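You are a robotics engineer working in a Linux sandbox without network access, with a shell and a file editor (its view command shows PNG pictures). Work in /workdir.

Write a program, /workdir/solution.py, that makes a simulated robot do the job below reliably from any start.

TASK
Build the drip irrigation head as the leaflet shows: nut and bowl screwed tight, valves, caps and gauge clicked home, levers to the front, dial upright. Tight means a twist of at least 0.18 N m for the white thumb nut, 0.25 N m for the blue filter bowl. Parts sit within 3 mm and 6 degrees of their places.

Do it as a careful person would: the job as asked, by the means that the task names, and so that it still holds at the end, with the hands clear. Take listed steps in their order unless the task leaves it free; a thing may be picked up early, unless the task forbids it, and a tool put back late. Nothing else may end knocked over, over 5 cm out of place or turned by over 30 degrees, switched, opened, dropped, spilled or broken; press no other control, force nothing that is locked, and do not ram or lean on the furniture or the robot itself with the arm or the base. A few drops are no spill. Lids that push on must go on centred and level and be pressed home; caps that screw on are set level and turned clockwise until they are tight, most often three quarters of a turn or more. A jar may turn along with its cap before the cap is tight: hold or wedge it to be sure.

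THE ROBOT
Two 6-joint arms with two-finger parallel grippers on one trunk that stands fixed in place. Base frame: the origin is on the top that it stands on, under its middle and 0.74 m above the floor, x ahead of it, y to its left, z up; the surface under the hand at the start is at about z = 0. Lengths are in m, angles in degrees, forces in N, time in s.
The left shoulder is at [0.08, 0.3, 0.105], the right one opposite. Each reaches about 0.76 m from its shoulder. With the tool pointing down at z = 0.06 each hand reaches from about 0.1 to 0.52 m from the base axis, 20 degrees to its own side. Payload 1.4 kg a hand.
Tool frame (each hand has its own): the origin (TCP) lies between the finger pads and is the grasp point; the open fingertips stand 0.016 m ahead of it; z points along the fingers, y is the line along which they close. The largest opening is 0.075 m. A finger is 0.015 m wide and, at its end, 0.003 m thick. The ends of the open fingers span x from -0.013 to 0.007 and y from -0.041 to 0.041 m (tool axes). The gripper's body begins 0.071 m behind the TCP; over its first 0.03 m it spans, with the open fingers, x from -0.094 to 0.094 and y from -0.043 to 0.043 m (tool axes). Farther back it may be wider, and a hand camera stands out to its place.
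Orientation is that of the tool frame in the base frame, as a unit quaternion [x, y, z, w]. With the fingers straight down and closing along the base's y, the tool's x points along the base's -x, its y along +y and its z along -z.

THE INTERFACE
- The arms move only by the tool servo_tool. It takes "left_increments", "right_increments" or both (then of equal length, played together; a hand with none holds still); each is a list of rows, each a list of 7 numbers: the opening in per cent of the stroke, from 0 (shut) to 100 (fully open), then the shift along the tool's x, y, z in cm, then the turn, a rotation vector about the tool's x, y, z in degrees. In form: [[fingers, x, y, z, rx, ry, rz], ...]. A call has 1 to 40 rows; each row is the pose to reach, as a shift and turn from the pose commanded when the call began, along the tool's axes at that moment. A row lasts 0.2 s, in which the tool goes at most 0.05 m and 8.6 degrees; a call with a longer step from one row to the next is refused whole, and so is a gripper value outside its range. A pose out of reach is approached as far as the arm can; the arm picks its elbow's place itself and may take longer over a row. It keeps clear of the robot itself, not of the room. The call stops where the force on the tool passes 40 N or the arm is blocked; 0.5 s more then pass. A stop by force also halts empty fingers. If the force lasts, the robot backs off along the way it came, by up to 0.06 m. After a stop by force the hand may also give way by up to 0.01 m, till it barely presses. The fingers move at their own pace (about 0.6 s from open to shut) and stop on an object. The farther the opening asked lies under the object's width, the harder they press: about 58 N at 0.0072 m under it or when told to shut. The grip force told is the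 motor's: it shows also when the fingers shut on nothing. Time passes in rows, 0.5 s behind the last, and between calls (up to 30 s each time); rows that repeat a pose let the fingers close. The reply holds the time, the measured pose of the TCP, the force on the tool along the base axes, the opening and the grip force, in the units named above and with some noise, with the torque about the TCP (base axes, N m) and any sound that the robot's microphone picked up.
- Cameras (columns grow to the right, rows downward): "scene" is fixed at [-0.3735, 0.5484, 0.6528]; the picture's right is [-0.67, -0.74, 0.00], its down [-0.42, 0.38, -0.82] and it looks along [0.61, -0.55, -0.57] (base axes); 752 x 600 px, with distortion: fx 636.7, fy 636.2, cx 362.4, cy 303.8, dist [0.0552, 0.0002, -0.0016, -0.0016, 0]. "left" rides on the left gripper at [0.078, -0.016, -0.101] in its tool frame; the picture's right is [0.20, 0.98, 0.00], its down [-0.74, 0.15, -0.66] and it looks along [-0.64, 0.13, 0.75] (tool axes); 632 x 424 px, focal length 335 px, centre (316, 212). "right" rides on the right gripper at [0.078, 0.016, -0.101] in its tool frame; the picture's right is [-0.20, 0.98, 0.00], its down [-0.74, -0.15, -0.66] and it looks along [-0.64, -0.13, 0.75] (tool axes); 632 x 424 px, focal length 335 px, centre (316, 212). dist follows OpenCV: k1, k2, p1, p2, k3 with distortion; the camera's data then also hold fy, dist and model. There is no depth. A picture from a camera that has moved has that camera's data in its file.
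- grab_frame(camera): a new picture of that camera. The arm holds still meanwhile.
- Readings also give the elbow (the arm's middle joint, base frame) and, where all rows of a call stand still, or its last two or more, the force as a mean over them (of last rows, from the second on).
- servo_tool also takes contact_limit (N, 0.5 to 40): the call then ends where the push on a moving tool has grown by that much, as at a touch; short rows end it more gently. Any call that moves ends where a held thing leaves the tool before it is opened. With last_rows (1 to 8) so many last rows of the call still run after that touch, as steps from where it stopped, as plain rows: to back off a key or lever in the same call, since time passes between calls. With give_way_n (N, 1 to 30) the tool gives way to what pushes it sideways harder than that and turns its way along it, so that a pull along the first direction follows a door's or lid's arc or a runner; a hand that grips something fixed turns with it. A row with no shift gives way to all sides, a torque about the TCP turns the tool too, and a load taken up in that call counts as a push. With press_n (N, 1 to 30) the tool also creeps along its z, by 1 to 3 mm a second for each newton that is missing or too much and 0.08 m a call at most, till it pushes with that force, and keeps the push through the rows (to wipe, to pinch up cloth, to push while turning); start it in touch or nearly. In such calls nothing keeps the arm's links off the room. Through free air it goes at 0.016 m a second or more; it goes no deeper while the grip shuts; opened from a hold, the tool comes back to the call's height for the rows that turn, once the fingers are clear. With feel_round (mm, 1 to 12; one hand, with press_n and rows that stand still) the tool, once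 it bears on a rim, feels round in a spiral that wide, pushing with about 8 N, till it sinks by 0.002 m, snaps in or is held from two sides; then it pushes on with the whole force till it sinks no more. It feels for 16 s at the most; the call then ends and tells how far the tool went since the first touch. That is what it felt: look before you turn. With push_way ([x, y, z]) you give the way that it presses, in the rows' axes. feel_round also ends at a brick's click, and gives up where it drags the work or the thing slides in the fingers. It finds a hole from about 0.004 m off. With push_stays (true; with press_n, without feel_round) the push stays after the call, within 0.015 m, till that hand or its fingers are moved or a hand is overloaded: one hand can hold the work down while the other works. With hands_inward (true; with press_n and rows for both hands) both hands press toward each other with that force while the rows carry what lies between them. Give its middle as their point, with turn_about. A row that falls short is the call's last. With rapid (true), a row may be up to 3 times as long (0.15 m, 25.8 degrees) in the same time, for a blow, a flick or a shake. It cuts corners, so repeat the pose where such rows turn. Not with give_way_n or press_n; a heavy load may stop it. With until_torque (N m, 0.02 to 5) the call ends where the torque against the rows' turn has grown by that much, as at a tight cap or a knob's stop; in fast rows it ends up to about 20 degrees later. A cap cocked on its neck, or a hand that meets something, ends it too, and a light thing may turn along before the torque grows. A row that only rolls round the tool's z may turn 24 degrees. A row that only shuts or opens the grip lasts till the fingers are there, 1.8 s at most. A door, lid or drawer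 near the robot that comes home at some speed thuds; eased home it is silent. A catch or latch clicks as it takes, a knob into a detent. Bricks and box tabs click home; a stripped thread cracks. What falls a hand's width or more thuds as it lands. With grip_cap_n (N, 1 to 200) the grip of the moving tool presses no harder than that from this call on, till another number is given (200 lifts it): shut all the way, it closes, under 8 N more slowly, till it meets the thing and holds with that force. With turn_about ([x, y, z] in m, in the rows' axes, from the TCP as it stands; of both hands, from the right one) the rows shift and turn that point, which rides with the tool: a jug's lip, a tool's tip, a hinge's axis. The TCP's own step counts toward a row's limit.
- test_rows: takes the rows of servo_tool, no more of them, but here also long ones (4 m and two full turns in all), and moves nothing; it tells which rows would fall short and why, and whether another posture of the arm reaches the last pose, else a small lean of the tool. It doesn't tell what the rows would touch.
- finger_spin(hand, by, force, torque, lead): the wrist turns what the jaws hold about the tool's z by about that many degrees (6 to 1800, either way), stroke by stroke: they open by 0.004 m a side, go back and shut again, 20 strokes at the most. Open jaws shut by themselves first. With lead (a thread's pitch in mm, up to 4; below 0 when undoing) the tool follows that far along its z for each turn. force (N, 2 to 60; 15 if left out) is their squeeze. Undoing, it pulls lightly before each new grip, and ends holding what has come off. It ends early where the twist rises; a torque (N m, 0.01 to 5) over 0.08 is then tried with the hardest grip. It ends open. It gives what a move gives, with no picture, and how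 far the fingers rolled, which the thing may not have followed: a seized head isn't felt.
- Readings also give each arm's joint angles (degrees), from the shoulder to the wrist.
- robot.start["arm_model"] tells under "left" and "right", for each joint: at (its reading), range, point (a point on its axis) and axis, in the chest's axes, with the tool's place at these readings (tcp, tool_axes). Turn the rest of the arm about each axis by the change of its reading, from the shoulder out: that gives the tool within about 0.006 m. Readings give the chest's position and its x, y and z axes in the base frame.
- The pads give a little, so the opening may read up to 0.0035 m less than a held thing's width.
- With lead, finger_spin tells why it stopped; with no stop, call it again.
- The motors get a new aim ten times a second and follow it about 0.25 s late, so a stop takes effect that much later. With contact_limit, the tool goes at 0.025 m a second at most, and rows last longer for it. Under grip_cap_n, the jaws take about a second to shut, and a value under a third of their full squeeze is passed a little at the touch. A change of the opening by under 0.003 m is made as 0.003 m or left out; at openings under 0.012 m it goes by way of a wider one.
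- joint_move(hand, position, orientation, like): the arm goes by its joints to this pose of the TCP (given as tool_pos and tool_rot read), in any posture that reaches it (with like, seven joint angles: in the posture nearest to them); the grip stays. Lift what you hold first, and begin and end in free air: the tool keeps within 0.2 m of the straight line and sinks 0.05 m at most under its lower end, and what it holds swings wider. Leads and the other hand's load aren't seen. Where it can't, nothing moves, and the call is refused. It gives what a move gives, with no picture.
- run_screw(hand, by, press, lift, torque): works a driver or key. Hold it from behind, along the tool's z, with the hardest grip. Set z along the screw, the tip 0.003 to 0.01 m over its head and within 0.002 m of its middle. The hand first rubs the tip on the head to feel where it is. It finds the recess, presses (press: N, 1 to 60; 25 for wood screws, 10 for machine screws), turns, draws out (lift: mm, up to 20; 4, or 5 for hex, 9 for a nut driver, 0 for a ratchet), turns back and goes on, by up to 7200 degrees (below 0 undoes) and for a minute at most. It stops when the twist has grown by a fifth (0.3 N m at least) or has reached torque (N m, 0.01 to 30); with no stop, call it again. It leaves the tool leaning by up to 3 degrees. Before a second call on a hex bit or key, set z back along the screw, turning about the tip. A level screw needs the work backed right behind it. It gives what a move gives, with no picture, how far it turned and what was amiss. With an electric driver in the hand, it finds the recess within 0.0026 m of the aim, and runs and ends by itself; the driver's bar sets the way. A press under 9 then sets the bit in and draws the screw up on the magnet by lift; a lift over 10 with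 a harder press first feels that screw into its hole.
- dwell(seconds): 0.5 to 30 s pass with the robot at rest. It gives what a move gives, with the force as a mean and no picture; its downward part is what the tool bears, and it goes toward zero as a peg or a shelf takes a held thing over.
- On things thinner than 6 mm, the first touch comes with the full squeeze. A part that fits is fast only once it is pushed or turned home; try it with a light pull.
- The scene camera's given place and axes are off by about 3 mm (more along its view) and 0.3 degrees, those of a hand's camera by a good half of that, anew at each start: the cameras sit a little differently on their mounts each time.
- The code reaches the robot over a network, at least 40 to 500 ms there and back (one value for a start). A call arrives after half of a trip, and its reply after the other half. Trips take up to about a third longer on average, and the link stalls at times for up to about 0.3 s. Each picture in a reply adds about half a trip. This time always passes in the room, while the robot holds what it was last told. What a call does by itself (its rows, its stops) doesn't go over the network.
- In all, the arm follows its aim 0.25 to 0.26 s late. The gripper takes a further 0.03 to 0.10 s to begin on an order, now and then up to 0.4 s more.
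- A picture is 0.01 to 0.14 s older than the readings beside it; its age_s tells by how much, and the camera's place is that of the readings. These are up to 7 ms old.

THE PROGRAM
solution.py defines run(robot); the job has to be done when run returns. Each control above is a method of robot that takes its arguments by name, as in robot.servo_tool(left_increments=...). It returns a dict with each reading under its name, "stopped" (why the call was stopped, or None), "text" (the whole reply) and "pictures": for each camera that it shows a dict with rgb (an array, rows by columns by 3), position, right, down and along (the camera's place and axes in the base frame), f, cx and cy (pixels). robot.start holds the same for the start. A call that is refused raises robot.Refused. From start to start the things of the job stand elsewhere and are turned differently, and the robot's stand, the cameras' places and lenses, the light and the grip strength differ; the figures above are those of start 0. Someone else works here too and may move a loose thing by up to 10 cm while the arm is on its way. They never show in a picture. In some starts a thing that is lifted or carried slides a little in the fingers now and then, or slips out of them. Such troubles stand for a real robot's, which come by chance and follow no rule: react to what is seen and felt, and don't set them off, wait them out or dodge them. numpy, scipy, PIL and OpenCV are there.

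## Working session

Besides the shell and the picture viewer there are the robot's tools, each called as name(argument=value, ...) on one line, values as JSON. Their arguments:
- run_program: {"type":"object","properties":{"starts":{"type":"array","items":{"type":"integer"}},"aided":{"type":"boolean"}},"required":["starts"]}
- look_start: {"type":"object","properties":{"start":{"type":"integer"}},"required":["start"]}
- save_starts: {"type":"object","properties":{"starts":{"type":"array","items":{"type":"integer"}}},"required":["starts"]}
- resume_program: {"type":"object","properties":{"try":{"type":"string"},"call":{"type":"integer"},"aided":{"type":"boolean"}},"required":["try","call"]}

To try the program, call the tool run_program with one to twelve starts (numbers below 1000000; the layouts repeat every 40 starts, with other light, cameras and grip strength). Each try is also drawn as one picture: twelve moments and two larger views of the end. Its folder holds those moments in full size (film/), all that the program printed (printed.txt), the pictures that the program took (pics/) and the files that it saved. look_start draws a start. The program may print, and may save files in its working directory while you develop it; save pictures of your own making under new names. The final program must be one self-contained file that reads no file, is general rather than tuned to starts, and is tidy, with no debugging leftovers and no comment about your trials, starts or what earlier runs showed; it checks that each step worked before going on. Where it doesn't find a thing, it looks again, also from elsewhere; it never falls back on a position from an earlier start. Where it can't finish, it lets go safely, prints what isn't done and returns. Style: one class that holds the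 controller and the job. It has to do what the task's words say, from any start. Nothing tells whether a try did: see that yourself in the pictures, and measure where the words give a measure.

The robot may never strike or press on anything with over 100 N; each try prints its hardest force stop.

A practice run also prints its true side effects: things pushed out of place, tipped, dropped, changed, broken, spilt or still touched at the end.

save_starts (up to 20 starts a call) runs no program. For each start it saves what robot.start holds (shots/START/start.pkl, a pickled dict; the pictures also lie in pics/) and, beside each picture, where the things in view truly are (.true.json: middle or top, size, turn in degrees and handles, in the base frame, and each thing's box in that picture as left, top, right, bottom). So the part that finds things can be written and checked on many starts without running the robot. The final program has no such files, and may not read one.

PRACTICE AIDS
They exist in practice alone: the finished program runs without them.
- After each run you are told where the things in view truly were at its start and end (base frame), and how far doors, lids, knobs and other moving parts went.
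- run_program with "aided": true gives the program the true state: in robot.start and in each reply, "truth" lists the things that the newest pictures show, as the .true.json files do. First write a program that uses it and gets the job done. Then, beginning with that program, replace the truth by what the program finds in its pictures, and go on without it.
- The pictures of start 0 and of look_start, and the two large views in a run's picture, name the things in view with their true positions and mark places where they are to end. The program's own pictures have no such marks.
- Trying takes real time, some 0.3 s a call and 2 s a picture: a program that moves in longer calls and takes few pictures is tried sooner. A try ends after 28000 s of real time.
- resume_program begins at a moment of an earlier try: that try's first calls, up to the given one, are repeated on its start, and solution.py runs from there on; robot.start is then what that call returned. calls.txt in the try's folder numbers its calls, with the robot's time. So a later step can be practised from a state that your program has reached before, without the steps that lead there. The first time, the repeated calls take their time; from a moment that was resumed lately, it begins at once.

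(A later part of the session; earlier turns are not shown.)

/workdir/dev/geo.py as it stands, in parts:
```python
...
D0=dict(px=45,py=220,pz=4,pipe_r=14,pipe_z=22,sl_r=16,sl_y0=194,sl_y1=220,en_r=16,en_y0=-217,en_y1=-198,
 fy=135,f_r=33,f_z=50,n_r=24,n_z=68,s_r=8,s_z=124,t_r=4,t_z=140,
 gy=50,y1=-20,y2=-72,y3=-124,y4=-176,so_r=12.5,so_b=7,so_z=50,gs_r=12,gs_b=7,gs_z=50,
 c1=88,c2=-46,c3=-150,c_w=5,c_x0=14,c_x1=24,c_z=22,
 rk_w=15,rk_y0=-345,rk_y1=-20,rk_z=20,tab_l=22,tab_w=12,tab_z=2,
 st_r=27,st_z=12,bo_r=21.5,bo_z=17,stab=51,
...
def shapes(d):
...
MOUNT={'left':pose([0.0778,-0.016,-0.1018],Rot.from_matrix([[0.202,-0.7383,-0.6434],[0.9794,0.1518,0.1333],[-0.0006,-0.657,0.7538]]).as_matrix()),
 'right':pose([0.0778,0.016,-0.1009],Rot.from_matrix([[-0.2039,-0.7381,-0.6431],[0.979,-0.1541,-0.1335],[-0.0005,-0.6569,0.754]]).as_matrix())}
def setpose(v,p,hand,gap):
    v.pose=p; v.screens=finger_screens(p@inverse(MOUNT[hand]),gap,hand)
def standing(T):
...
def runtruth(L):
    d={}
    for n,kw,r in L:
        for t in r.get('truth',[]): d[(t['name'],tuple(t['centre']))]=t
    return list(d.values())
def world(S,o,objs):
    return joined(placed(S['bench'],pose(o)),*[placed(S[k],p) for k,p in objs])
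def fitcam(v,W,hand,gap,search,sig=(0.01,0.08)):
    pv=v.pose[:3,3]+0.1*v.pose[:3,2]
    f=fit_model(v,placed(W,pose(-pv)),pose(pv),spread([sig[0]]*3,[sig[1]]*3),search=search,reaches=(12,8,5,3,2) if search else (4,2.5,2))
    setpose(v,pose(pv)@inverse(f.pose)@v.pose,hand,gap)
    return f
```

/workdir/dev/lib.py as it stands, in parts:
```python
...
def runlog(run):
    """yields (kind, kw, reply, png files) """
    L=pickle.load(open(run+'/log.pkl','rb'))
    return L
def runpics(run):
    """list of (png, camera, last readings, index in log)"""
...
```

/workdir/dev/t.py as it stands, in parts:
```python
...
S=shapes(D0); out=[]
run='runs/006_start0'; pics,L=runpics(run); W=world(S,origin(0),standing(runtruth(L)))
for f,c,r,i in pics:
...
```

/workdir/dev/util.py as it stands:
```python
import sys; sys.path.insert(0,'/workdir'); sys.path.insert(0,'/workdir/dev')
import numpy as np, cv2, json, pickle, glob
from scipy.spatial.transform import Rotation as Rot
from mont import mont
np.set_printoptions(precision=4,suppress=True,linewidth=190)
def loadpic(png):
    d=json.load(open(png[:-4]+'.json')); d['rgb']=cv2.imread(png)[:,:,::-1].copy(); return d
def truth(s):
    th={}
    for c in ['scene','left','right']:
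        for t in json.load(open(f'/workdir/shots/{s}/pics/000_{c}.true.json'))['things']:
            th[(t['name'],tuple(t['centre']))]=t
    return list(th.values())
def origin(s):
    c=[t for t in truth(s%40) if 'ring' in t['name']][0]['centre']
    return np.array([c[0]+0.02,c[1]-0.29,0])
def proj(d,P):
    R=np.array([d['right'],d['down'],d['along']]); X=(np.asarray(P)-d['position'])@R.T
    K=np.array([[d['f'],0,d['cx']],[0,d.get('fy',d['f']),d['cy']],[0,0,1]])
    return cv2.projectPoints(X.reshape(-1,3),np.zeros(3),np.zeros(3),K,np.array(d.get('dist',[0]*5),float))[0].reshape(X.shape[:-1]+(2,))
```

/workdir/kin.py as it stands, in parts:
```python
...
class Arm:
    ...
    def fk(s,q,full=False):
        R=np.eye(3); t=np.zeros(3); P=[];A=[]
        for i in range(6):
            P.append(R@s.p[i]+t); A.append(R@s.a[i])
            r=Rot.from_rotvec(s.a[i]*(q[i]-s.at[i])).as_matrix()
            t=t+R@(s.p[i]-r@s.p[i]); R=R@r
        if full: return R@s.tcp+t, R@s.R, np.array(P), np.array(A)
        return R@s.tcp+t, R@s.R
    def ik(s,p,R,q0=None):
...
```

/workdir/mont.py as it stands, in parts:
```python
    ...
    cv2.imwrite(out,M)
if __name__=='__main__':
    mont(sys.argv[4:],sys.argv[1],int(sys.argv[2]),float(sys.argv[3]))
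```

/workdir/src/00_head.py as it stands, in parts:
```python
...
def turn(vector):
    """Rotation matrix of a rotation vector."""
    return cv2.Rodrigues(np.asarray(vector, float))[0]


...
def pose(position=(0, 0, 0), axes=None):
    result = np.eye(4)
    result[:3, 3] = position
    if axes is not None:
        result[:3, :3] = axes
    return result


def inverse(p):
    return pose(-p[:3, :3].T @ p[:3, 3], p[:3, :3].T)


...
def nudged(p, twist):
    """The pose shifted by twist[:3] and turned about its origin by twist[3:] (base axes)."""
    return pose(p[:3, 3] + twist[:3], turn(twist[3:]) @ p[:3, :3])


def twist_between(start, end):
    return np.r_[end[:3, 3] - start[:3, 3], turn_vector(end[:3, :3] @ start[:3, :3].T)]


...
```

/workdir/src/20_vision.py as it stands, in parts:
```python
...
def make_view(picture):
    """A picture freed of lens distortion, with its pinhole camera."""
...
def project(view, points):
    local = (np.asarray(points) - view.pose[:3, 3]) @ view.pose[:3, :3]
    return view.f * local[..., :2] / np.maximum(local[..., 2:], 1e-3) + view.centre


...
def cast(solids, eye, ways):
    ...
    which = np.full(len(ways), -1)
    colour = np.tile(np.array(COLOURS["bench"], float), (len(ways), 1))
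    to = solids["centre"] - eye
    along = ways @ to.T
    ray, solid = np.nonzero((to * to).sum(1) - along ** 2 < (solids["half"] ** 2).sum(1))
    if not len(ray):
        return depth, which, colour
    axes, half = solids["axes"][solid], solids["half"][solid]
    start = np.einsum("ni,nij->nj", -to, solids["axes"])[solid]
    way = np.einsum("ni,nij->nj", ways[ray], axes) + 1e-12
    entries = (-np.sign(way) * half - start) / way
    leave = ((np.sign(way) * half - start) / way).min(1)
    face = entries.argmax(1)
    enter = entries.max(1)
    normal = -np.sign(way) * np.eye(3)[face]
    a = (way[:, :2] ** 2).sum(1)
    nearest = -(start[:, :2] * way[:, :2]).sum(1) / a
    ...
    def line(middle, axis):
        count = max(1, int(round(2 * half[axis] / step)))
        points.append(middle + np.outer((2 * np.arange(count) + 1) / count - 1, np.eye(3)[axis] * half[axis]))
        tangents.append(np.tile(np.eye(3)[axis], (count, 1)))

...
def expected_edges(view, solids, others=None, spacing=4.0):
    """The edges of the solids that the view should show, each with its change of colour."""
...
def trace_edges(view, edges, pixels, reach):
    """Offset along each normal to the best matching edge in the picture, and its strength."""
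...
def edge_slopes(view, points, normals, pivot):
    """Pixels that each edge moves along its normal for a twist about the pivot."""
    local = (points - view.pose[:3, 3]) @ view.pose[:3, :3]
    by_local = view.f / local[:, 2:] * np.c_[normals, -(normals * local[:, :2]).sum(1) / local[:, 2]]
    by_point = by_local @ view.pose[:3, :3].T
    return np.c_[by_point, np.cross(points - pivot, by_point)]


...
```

View /workdir/v/a.png

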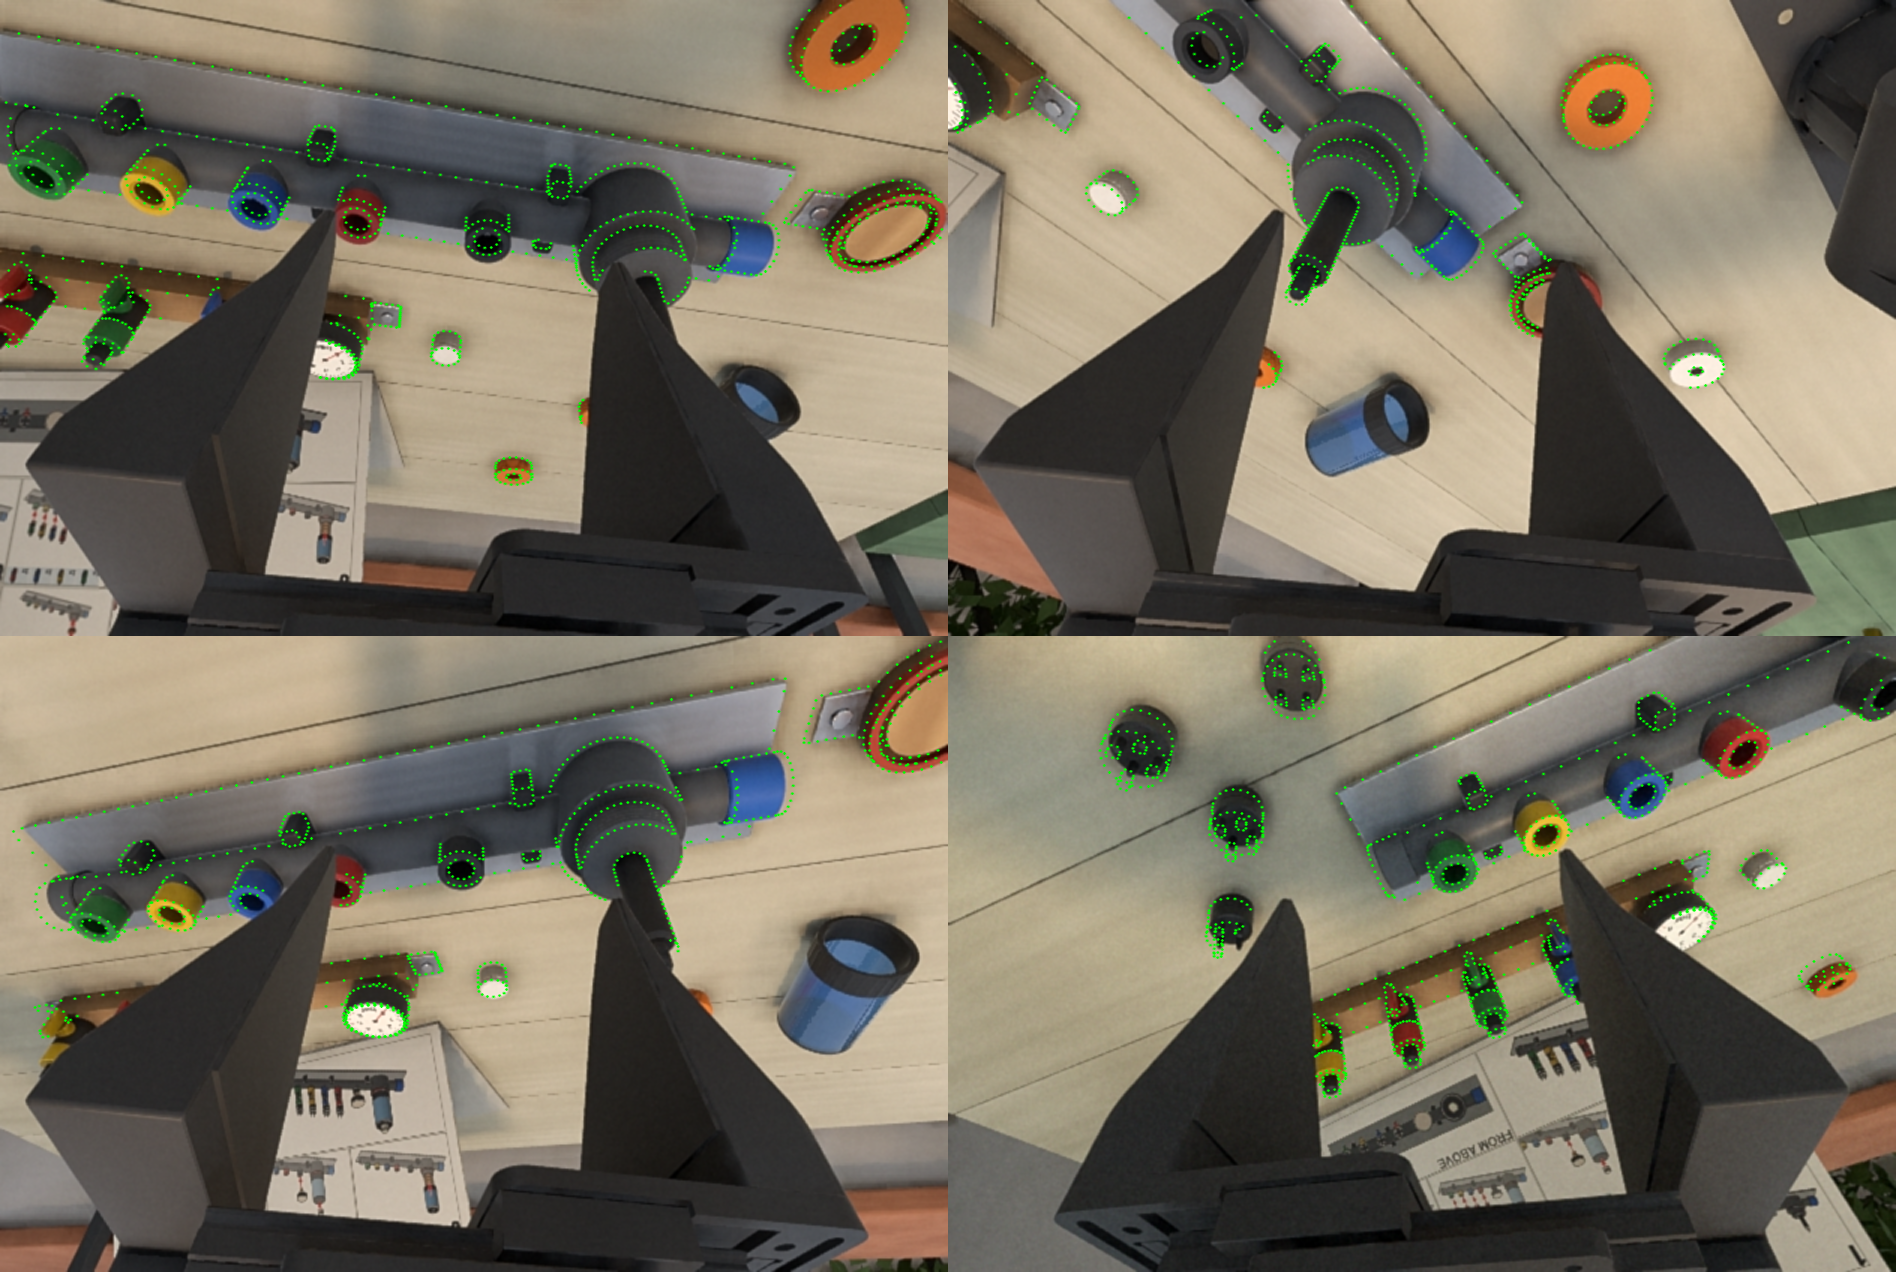

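```bash
cd /workdir; cat > dev/ba.py <<'E'
from geo import *
def ba(items,D,names,iters=4,prior=2.0,reach=(4,3,2.5,2,2,2)):
    """items: dict(v,hand,gap,build=lambda S:solids)"""
    D=dict(D); D00=dict(D)
    for it in range(iters):
        S=shapes(D); Sp=[shapes({**D,n:D[n]+0.1}) for n in names]
        H=np.zeros((len(names),)*2); g=np.zeros(len(names)); cache={}; sc=[]
        for I in items:
            key=I['key']
            if key not in cache: cache[key]=(I['build'](S),[I['build'](s) for s in Sp])
            W,Wp=cache[key]; v=I['v']
            ft=fitcam(v,W,I['hand'],I['gap'],0,sig=(0.01,0.05)); sc.append(ft.score)
            I['score']=ft.score
            if ft.score<I.get('min',0.4): continue
            e=expected_edges(v,W,spacing=3); px=project(v,e.points); off,st=trace_edges(v,e,px,reach[it])
            w=st*(st>0.15)/(1+(off/(0.4*reach[it]))**2)**2
            o=W[e.owners]; loc=np.einsum('ni,nij->nj',e.points-o['centre'],o['axes'])
            inner=o['round']&(np.abs(np.hypot(loc[:,0],loc[:,1])-o['bore'])<1e-6)
            def size(o):
                s=o['half'].copy(); s[inner,0]=s[inner,1]=o['bore'][inner]; return s
            u=loc/size(o); Jc=edge_slopes(v,e.points,e.normals,v.pose[:3,3])
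            J=np.zeros((len(u),len(names)))
            for k,w2 in enumerate(Wp):
                o2=w2[e.owners]; p2=o2['centre']+np.einsum('nij,nj->ni',o2['axes'],u*size(o2))
                J[:,k]=((p2-e.points)*Jc[:,:3]).sum(1)/0.1
            A=Jc.T@(Jc*w[:,None])+np.eye(6)*10; B=J.T@(Jc*w[:,None])
            H+=J.T@(J*w[:,None])-B@np.linalg.solve(A,B.T); g+=J.T@(w*off)-B@np.linalg.solve(A,Jc.T@(w*off))
        x0=np.array([D[n]-D00[n] for n in names])
        C=np.linalg.inv(H/2+np.eye(len(names))/prior**2); dx=C@(g/2-x0/prior**2)
        for n,d in zip(names,dx): D[n]+=d*1.2
        print(it,'score',np.mean(sc).round(3),'max step',np.abs(dx).max().round(2),flush=True)
    print(' '.join(f'{n}={D[n]:.1f}'+('' if np.sqrt(C[k,k])<0.3 else '?') for k,n in enumerate(names)))
    return D
def load_items(runs,D):
    items=[];S=shapes(D)
    for run,s in runs:
        pics,L=runpics(run); objs=standing(runtruth(L)); o=origin(s)
        b=lambda S,o=o,objs=objs: world(S,o,objs); W=b(S)
        last={}
        for f,c,r,i in pics:
            if c=='scene': continue
            v=make_view(loadpic(f)); gap=r[c+'_finger_gap']; p0=v.pose.copy(); best=None
            for start in [p0]+([p0@last[c]] if c in last else []):
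                setpose(v,start,c,gap); fitcam(v,W,c,gap,40); fitcam(v,W,c,gap,6); ft=fitcam(v,W,c,gap,0)
                if best is None or ft.score>best[0]: best=(ft.score,v.pose)
            setpose(v,best[1],c,gap); v.steps={}
            if best[0]>0.48: last[c]=inverse(p0)@v.pose
            items.append(dict(v=v,hand=c,gap=gap,build=b,key=run,f=f,r=r,p0=p0,L=L,i=i))
    return items
if __name__=='__main__':
    items=load_items([('runs/006_start0',0),('runs/006_start22',22),('runs/008_start19',19),('runs/008_start10',10)],D0)
    names=[n for n in D0 if n[:2] not in('b_',) and n not in('p_z','t_z','h_b')]
    D=ba(items,D0,names,6)
    pickle.dump(D,open('dev/D1.pkl','wb'))
    pickle.dump([{k:I[k] for k in('hand','gap','key','f','r','p0','i','score')}|{'pose':I['v'].pose} for I in items],open('dev/items1.pkl','wb'))
    print(np.array([I['score'] for I in items]).round(2))
E
time python3 dev/ba.py
```

```text
0 score 0.514 max step 2.99
1 score 0.654 max step 2.05
2 score 0.717 max step 0.92
3 score 0.732 max step 0.3
4 score 0.732 max step 0.28
5 score 0.733 max step 0.51
px=43.9 py=219.3 pz=7.7 pipe_r=13.7 pipe_z=24.4 sl_r=16.2 sl_y0=190.8 sl_y1=215.4 en_r=16.0 en_y0=-213.5 en_y1=-196.9 fy=135.1 f_r=32.0 f_z=48.7 n_r=24.3 n_z=70.4 s_r=7.7 s_z=124.9 t_r=3.7 gy=49.9 y1=-19.9 y2=-71.9 y3=-124.0 y4=-176.0 so_r=12.4 so_b=6.5 so_z=57.3 gs_r=11.9 gs_b=6.5 gs_z=57.0 c1=87.1 c2=-46.0 c3=-150.0 c_w=5.1 c_x0=13.0 c_x1=22.8 c_z=29.2 rk_w=15.9 rk_y0=-341.4? rk_y1=-20.1 rk_z=21.7 tab_l=21.6 tab_w=11.3 tab_z=3.1 st_r=26.4 st_z=9.7 bo_r=21.2 bo_z=16.4 stab=47.5 ri_r=29.4 ri_b=24.8 v_sr=6.0? v_z1=14.3 v_br=11.2 v_z2=39.9 v_cr=11.3 v_z3=55.2 v_tr=5.5 v_hz=26.2 v_hr=7.4 v_hx=-16.6 v_lx=-26.4 v_lw=2.1 v_l0=16.5 v_l1=38.2 g_sr=6.0? g_z1=13.5? g_hr=8.5? g_z2=27.8 g_r=23.5 g_fr=22.0?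 g_z3=45.5 p_r=20.6 p_b=8.5 nu_r=17.9 nu_b=3.9 nu_z=14.6 ca_r=11.3 ca_z=16.8 h_r=12.7 h_z=21.2 h_br=1.7 h_bo=5.5
[0.73 0.72 0.75 0.75 0.8  0.78 0.76 0.77 0.77 0.74 0.7  0.77 0.77 0.73 0.77 0.77 0.77 0.77 0.73 0.77 0.78 0.75 0.78 0.76 0.78 0.76 0.75 0.77 0.73 0.75 0.75 0.78 0.74 0.74 0.76 0.74 0.79
 0.75 0.75 0.71 0.76 0.66 0.74 0.75 0.77 0.8  0.73 0.76 0.76 0.79 0.75 0.69 0.76 0.78 0.7  0.77 0.77 0.78 0.74 0.68 0.79 0.75 0.76 0.78 0.74 0.79 0.74 0.73 0.76 0.71 0.75 0.74 0.75 0.72
 0.72 0.75 0.72 0.79 0.74 0.74 0.72 0.75 0.68 0.61 0.68 0.69 0.66 0.69 0.71 0.67 0.64 0.66 0.74 0.75 0.78 0.76 0.75 0.65 0.67 0.64 0.65 0.66 0.67 0.64 0.55 0.55 0.65 0.73 0.73 0.72]
real	2m45.169s
user	5m13.142s
sys	0m2.904s
```

```bash
cd /workdir; cat > dev/an2.py <<'E'
import os; os.environ['OMP_NUM_THREADS']='1'
from geo import *
from kin import Arm
from scipy.optimize import least_squares
items=pickle.load(open('dev/items1.pkl','rb'))
np.set_printoptions(precision=2,suppress=True,linewidth=190,floatmode='fixed',sign=' ')
for run in sorted({I['key'] for I in items}):
    L=runlog(run); st=L[0][2]
    for h in ('left','right'):
        its=[I for I in items if I['key']==run and I['hand']==h]
        if len(its)<8: continue
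        A=Arm(st['arm_model'][h],np.array(st['chest position']))
        rows=[]
        for I in its:
            Tr=I['p0']@inverse(MOUNT[h]); q0=np.radians(np.array(I['r'][h+'_joint angles'])[[0,1,3,4,5,6]])
            q,_=A.ik(Tr[:3,3],Tr[:3,:3],q0)
            Tt=I['pose']@inverse(MOUNT[h]); qt,_=A.ik(Tt[:3,3],Tt[:3,:3],q0)
            qc=[x[1]['q'] for x in L[:I['i']] if x[0]=='note:cmd' and x[1]['h']==h][-1]
            I.update(q=q,qt=qt,qc=qc,Tt=Tt,Tr=Tr)
            if run==sys.argv[1]: print(np.degrees(q).round(),np.degrees(qt-q),np.degrees(q-qc),twist_between(Tr,Tt)*np.r_[[1000]*3,[57.3]*3])
        def res(x,mode):
            out=[]
            for I in its:
                q=I['q']+x[:6]
                p,R,P,Ax=A.fk(I['q'],True)
                if 'g' in mode:
                    masses=[(1.5,(P[1]+P[2])/2,1),(1.0,(P[2]+P[3])/2,2),(0.45,P[4],3),(0.4,P[5],4),(0.6,P[5]+0.04*R[:,2],5)]
                    tau=np.array([sum(m*np.cross(c-P[j],-9.81*Z)@Ax[j] for m,c,k in masses if k>=j) for j in range(6)])
                    q=q+x[12:18]*tau*np.array([1,.2,.2,1,1,1])
                if 'b' in mode: q=q+x[18:24]*np.clip(np.degrees(I['q']-I['qc'])/0.4,-1,1)
                if 's' in mode: q=q+x[24:30]*(I['q']-A.at)
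                p,R=A.fk(q); T=pose(p,R)
                if 'm' in mode: T=T@pose(x[6:9],turn(x[9:12]))
                if 'B' in mode: T=nudged(pose(A.p[0]),x[30:36])@pose(-A.p[0])@T
                out.append(twist_between(T,I['Tt'])*np.r_[[1000]*3,[400]*3])
            return np.r_[np.ravel(out),x*10]
        for mode in ('','m','mg','mb','ms','mB','mgb','mgbsB'):
            s=least_squares(res,np.zeros(36),args=(mode,),x_scale=0.01,max_nfev=12)
            r=s.fun[:-36].reshape(-1,6)
            print(run[-8:],h,mode.ljust(5),'rms',r.std(0)*np.r_[1,1,1,[57.3/400]*3],'off',np.degrees(s.x[:6]),*( [ 'mount',s.x[6:9]*1000,np.degrees(s.x[9:12])] if mode in('m','mgb') else []),*(['\n   g',np.degrees(s.x[12:18]),'b',np.degrees(s.x[18:24])] if mode=='mgb' else []))
E
python3 dev/an2.py runs/006_start0x
```

```text
6_start0 left       rms [ 0.79  1.43  0.40  0.23  0.07  0.17] off [-0.32  0.97  0.13  0.54  1.39 -1.46]
6_start0 left m     rms [ 0.63  1.02  0.45  0.20  0.07  0.18] off [-0.22  1.06 -1.34  2.02  1.08 -0.68] mount [-1.99  0.41  6.27] [-0.01 -0.36  0.68]
6_start0 left mg    rms [ 0.67  1.01  0.54  0.16  0.08  0.18] off [-0.21  0.89 -4.77  2.20  1.13 -0.68]
6_start0 left mb    rms [ 0.46  0.76  0.58  0.15  0.05  0.07] off [-0.23  1.08 -1.33  1.99  1.13 -0.71]
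6_start0 left ms    rms [ 0.72  0.68  0.63  0.16  0.08  0.16] off [ 0.19  1.00 -0.76  1.75  1.18 -0.61]
6_start0 left mB    rms [ 0.46  0.43  0.31  0.10  0.09  0.17] off [ 0.20  0.40 -1.23  2.92  0.58 -0.34]
6_start0 left mgb   rms [ 0.47  0.73  0.60  0.13  0.07  0.07] off [-0.23  0.97 -3.66  1.94  1.18 -0.71] mount [-1.49  0.34  5.24] [ 0.05 -0.31  0.71] 
   g [-0.00  0.11  2.51 -0.30 -0.93 -0.00] b [ 0.24  0.08  0.07 -0.02  0.15  0.09]
6_start0 left mgbsB rms [ 0.22  0.23  0.15  0.03  0.03  0.06] off [ 0.14  0.97 -0.22  2.18  0.64 -0.46]
6_start0 right       rms [ 1.02  2.23  1.77  0.26  0.23  0.16] off [-1.27  1.52 -0.88  2.29  0.21 -4.64]
6_start0 right m     rms [ 1.09  2.21  1.83  0.21  0.20  0.16] off [-1.21  1.56 -0.53  2.10  0.16 -2.29] mount [-1.08 -1.88 -1.62] [-0.08 -0.27 -2.29]
6_start0 right mg    rms [ 0.83  1.83  1.60  0.21  0.11  0.16] off [-1.18  1.54 -6.98  2.63  0.05 -2.28]
6_start0 right mb    rms [ 1.01  1.88  1.92  0.21  0.19  0.13] off [-1.21  1.66 -0.63  2.13  0.13 -2.30]
6_start0 right ms    rms [ 0.95  1.68  1.80  0.22  0.14  0.16] off [-0.80  1.48 -0.89  2.26  0.05 -2.29]
6_start0 right mB    rms [ 0.53  0.52  0.35  0.14  0.10  0.14] off [ 0.00 -0.23  0.75  2.72 -0.63 -1.64]
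6_start0 right mgb   rms [ 0.77  1.59  1.62  0.21  0.11  0.13] off [-1.20  1.61 -7.10  2.50  0.03 -2.30] mount [-0.67 -2.55  0.39] [ 0.08 -0.34 -2.29] 
   g [ 0.00  0.11  5.74  0.10 -0.21  0.00] b [ 0.20  0.10  0.08 -0.02  0.05  0.05]
6_start0 right mgbsB rms [ 0.34  0.34  0.20  0.04  0.04  0.06] off [ 0.08  0.10  1.23  1.87 -0.59 -1.59]
_start22 left       rms [ 1.41  2.18  1.27  0.40  0.20  0.16] off [-1.48  2.30 -0.83  3.21  2.21  0.59]
_start22 left m     rms [ 1.40  2.01  1.26  0.37  0.16  0.15] off [-1.33  2.28 -2.19  4.46  1.82  0.37] mount [-2.34 -0.12  6.23] [-0.26 -0.36 -0.37]
_start22 left mg    rms [ 1.36  1.82  1.23  0.34  0.15  0.15] off [ -1.43   2.33 -11.56   4.99   1.90   0.31]
_start22 left mb    rms [ 1.18  1.69  1.46  0.31  0.20  0.11] off [-1.51  2.17 -2.32  4.70  1.86  0.28]
_start22 left ms    rms [ 1.05  1.42  1.51  0.34  0.17  0.13] off [-1.11  1.53 -1.02  4.38  2.00  0.41]
_start22 left mB    rms [ 0.47  0.50  0.45  0.12  0.08  0.15] off [ 0.42  1.05 -0.40  4.90  1.04  1.48]
_start22 left mgb   rms [ 1.20  1.58  1.29  0.29  0.15  0.11] off [-1.59  2.28 -9.59  4.89  1.96  0.24] mount [-1.23 -0.87  4.84] [-0.19 -0.35 -0.24] 
   g [-0.00 -0.15  7.72 -1.73 -2.84 -0.00] b [ 0.17  0.23  0.21 -0.03  0.23  0.06]
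_start22 left mgbsB rms [ 0.38  0.35  0.24  0.04  0.04  0.10] off [ 0.34  1.13  0.01  3.63  1.27  1.32]
_start22 right       rms [ 1.23  0.91  0.89  0.37  0.30  0.16] off [ 0.89 -0.15  0.27 -0.60 -0.19 -5.16]
_start22 right m     rms [ 1.10  0.97  0.74  0.28  0.20  0.16] off [ 0.40  0.07  0.07 -0.58 -0.62 -2.83] mount [ 2.02 -0.87 -0.10] [ 0.40 -0.24 -2.82]
_start22 right mg    rms [ 1.12  0.96  0.54  0.21  0.18  0.16] off [ 0.39 -0.14 -1.87 -0.21 -0.70 -2.83]
_start22 right mb    rms [ 1.15  0.88  0.60  0.23  0.16  0.16] off [ 0.46  0.05 -0.23 -0.27 -0.63 -2.79]
_start22 right ms    rms [ 1.26  0.89  0.64  0.21  0.18  0.15] off [ 0.59 -0.02 -0.27 -0.19 -0.69 -2.86]
_start22 right mB    rms [ 0.51  0.45  0.37  0.16  0.11  0.14] off [-0.15  0.14 -0.34 -0.12 -1.33 -3.08]
_start22 right mgb   rms [ 1.13  0.88  0.52  0.19  0.15  0.16] off [ 0.45 -0.05 -1.36 -0.27 -0.69 -2.80] mount [ 1.96 -1.44  2.39] [ 0.51 -0.27 -2.80] 
   g [-0.00  0.11  0.82  0.61 -0.05  0.00] b [ 0.11 -0.02  0.03  0.08  0.14  0.01]
_start22 right mgbsB rms [ 0.38  0.34  0.26  0.05  0.06  0.09] off [ 0.04 -0.53  0.56 -1.08 -1.29 -3.07]
_start19 left       rms [ 1.43  2.32  1.13  0.40  0.34  0.36] off [ 0.02  0.27  0.07  0.66  0.45 -0.03]
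_start19 left m     rms [ 1.78  1.91  1.15  0.40  0.33  0.36] off [-0.03  0.37  2.28 -1.69  0.48 -0.04] mount [  1.03  -0.21 -10.32] [ 0.05  0.08  0.04]
_start19 left mg    rms [ 1.83  1.91  0.81  0.37  0.36  0.36] off [-0.02  1.66 -5.42 -0.91  0.49 -0.03]
_start19 left mb    rms [ 1.77  1.76  1.19  0.33  0.38  0.28] off [ 0.08  0.28  0.70 -0.21  0.22 -0.04]
_start19 left ms    rms [ 0.96  1.18  0.65  0.31  0.41  0.28] off [ 0.07  0.47 -0.34  0.11  0.61 -0.03]
_start19 left mB    rms [ 0.33  0.76  0.32  0.18  0.29  0.36] off [ 0.15  0.30  0.43  0.80  0.54  0.12]
_start19 left mgb   rms [ 1.79  1.79  0.83  0.30  0.40  0.28] off [ 0.10  1.70 -0.42 -0.14  0.24 -0.03] mount [ 0.24  0.06 -3.12] [ 0.03  0.08  0.03] 
   g [-0.00 -1.13  1.09 -0.62  4.55  0.00] b [ 0.33 -0.05 -0.09  0.29  0.24  0.06]
_start19 left mgbsB rms [ 0.38  0.61  0.39  0.17  0.28  0.22] off [ 0.10 -0.27  0.57  0.75  0.22  0.03]
```

```bash
cd /workdir
cat > dev/t.py <<'E'
from geo import *
for s in range(40):
    for t in truth(s):
        if 'leaf' in t['name']: print(s,t,origin(s))
for run in glob.glob('runs/*/log.pkl'):
    for t in runtruth(pickle.load(open(run,'rb'))):
        if 'leaf' in t['name'] or 'manif' in t['name']: print(run,t)
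# finger tips per start
for h,box in (('left',(200,125,240,165)),('left',(392,160,432,200)),('right',(392,125,432,165))):
    cr=[cv2.resize(cv2.imread(f'shots/{s}/pics/000_{h}.png')[box[1]:box[3],box[0]:box[2]],None,fx=2.5,fy=2.5) for s in range(16)]
    globals().setdefault('rows',[]).append(np.hstack(cr))
a=np.vstack(rows)
out=[]
for s in (21,16,12,7,20,30,24,14):
    d=loadpic(f'shots/{s}/pics/000_scene.png'); o=origin(s)
    u,v=np.meshgrid(np.arange(0.62,-0.58,-0.003),np.arange(0.55,-0.4,-0.003)); P=np.stack([v,u,0*u],-1)
    uv=proj(d,P+o).astype(np.float32); im=cv2.remap(d['rgb'][:,:,::-1],uv[...,0],uv[...,1],cv2.INTER_CUBIC)
    for x in (0.2,0.3,0.4): c=int((0.55-x)/0.003); cv2.line(im,(0,c),(20,c),(0,0,255))
    out.append(im[:,:400])
b=np.vstack([np.hstack(out[:4]),np.hstack(out[4:])])
cv2.imwrite('v/a.png',np.vstack([a,b]))
E
python3 dev/t.py
```

```text
11 {'name': 'leaflet', 'centre': [0.656, -0.12, 0.133], 'size': [0.42, 0.193, 0.265], 'yaw': -96.0, 'tilt': 0, 'foot_top_z': [0.0, 0.265], 'box': [324, 235, 632, 424]} [ 0.27 -0.02  0.  ]
runs/008_start19/log.pkl {'name': 'drip manifold', 'centre': [0.27, 0.23, 0.07], 'size': [0.44, 0.09, 0.14], 'yaw': -90.0, 'tilt': 0, 'foot_top_z': [0.0, 0.14]}
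runs/008_start19/log.pkl {'name': 'leaflet', 'centre': [0.543, 0.042, 0.133], 'size': [0.42, 0.193, 0.265], 'yaw': -94.0, 'tilt': 0, 'foot_top_z': [0.0, 0.265]}
runs/006_start22/log.pkl {'name': 'drip manifold', 'centre': [0.27, 0.03, 0.07], 'size': [0.44, 0.09, 0.14], 'yaw': -90.0, 'tilt': 0, 'foot_top_z': [0.0, 0.14]}
runs/007_start0/log.pkl {'name': 'drip manifold', 'centre': [0.27, 0.03, 0.07], 'size': [0.44, 0.09, 0.14], 'yaw': -90.0, 'tilt': 0, 'foot_top_z': [0.0, 0.14]}
```

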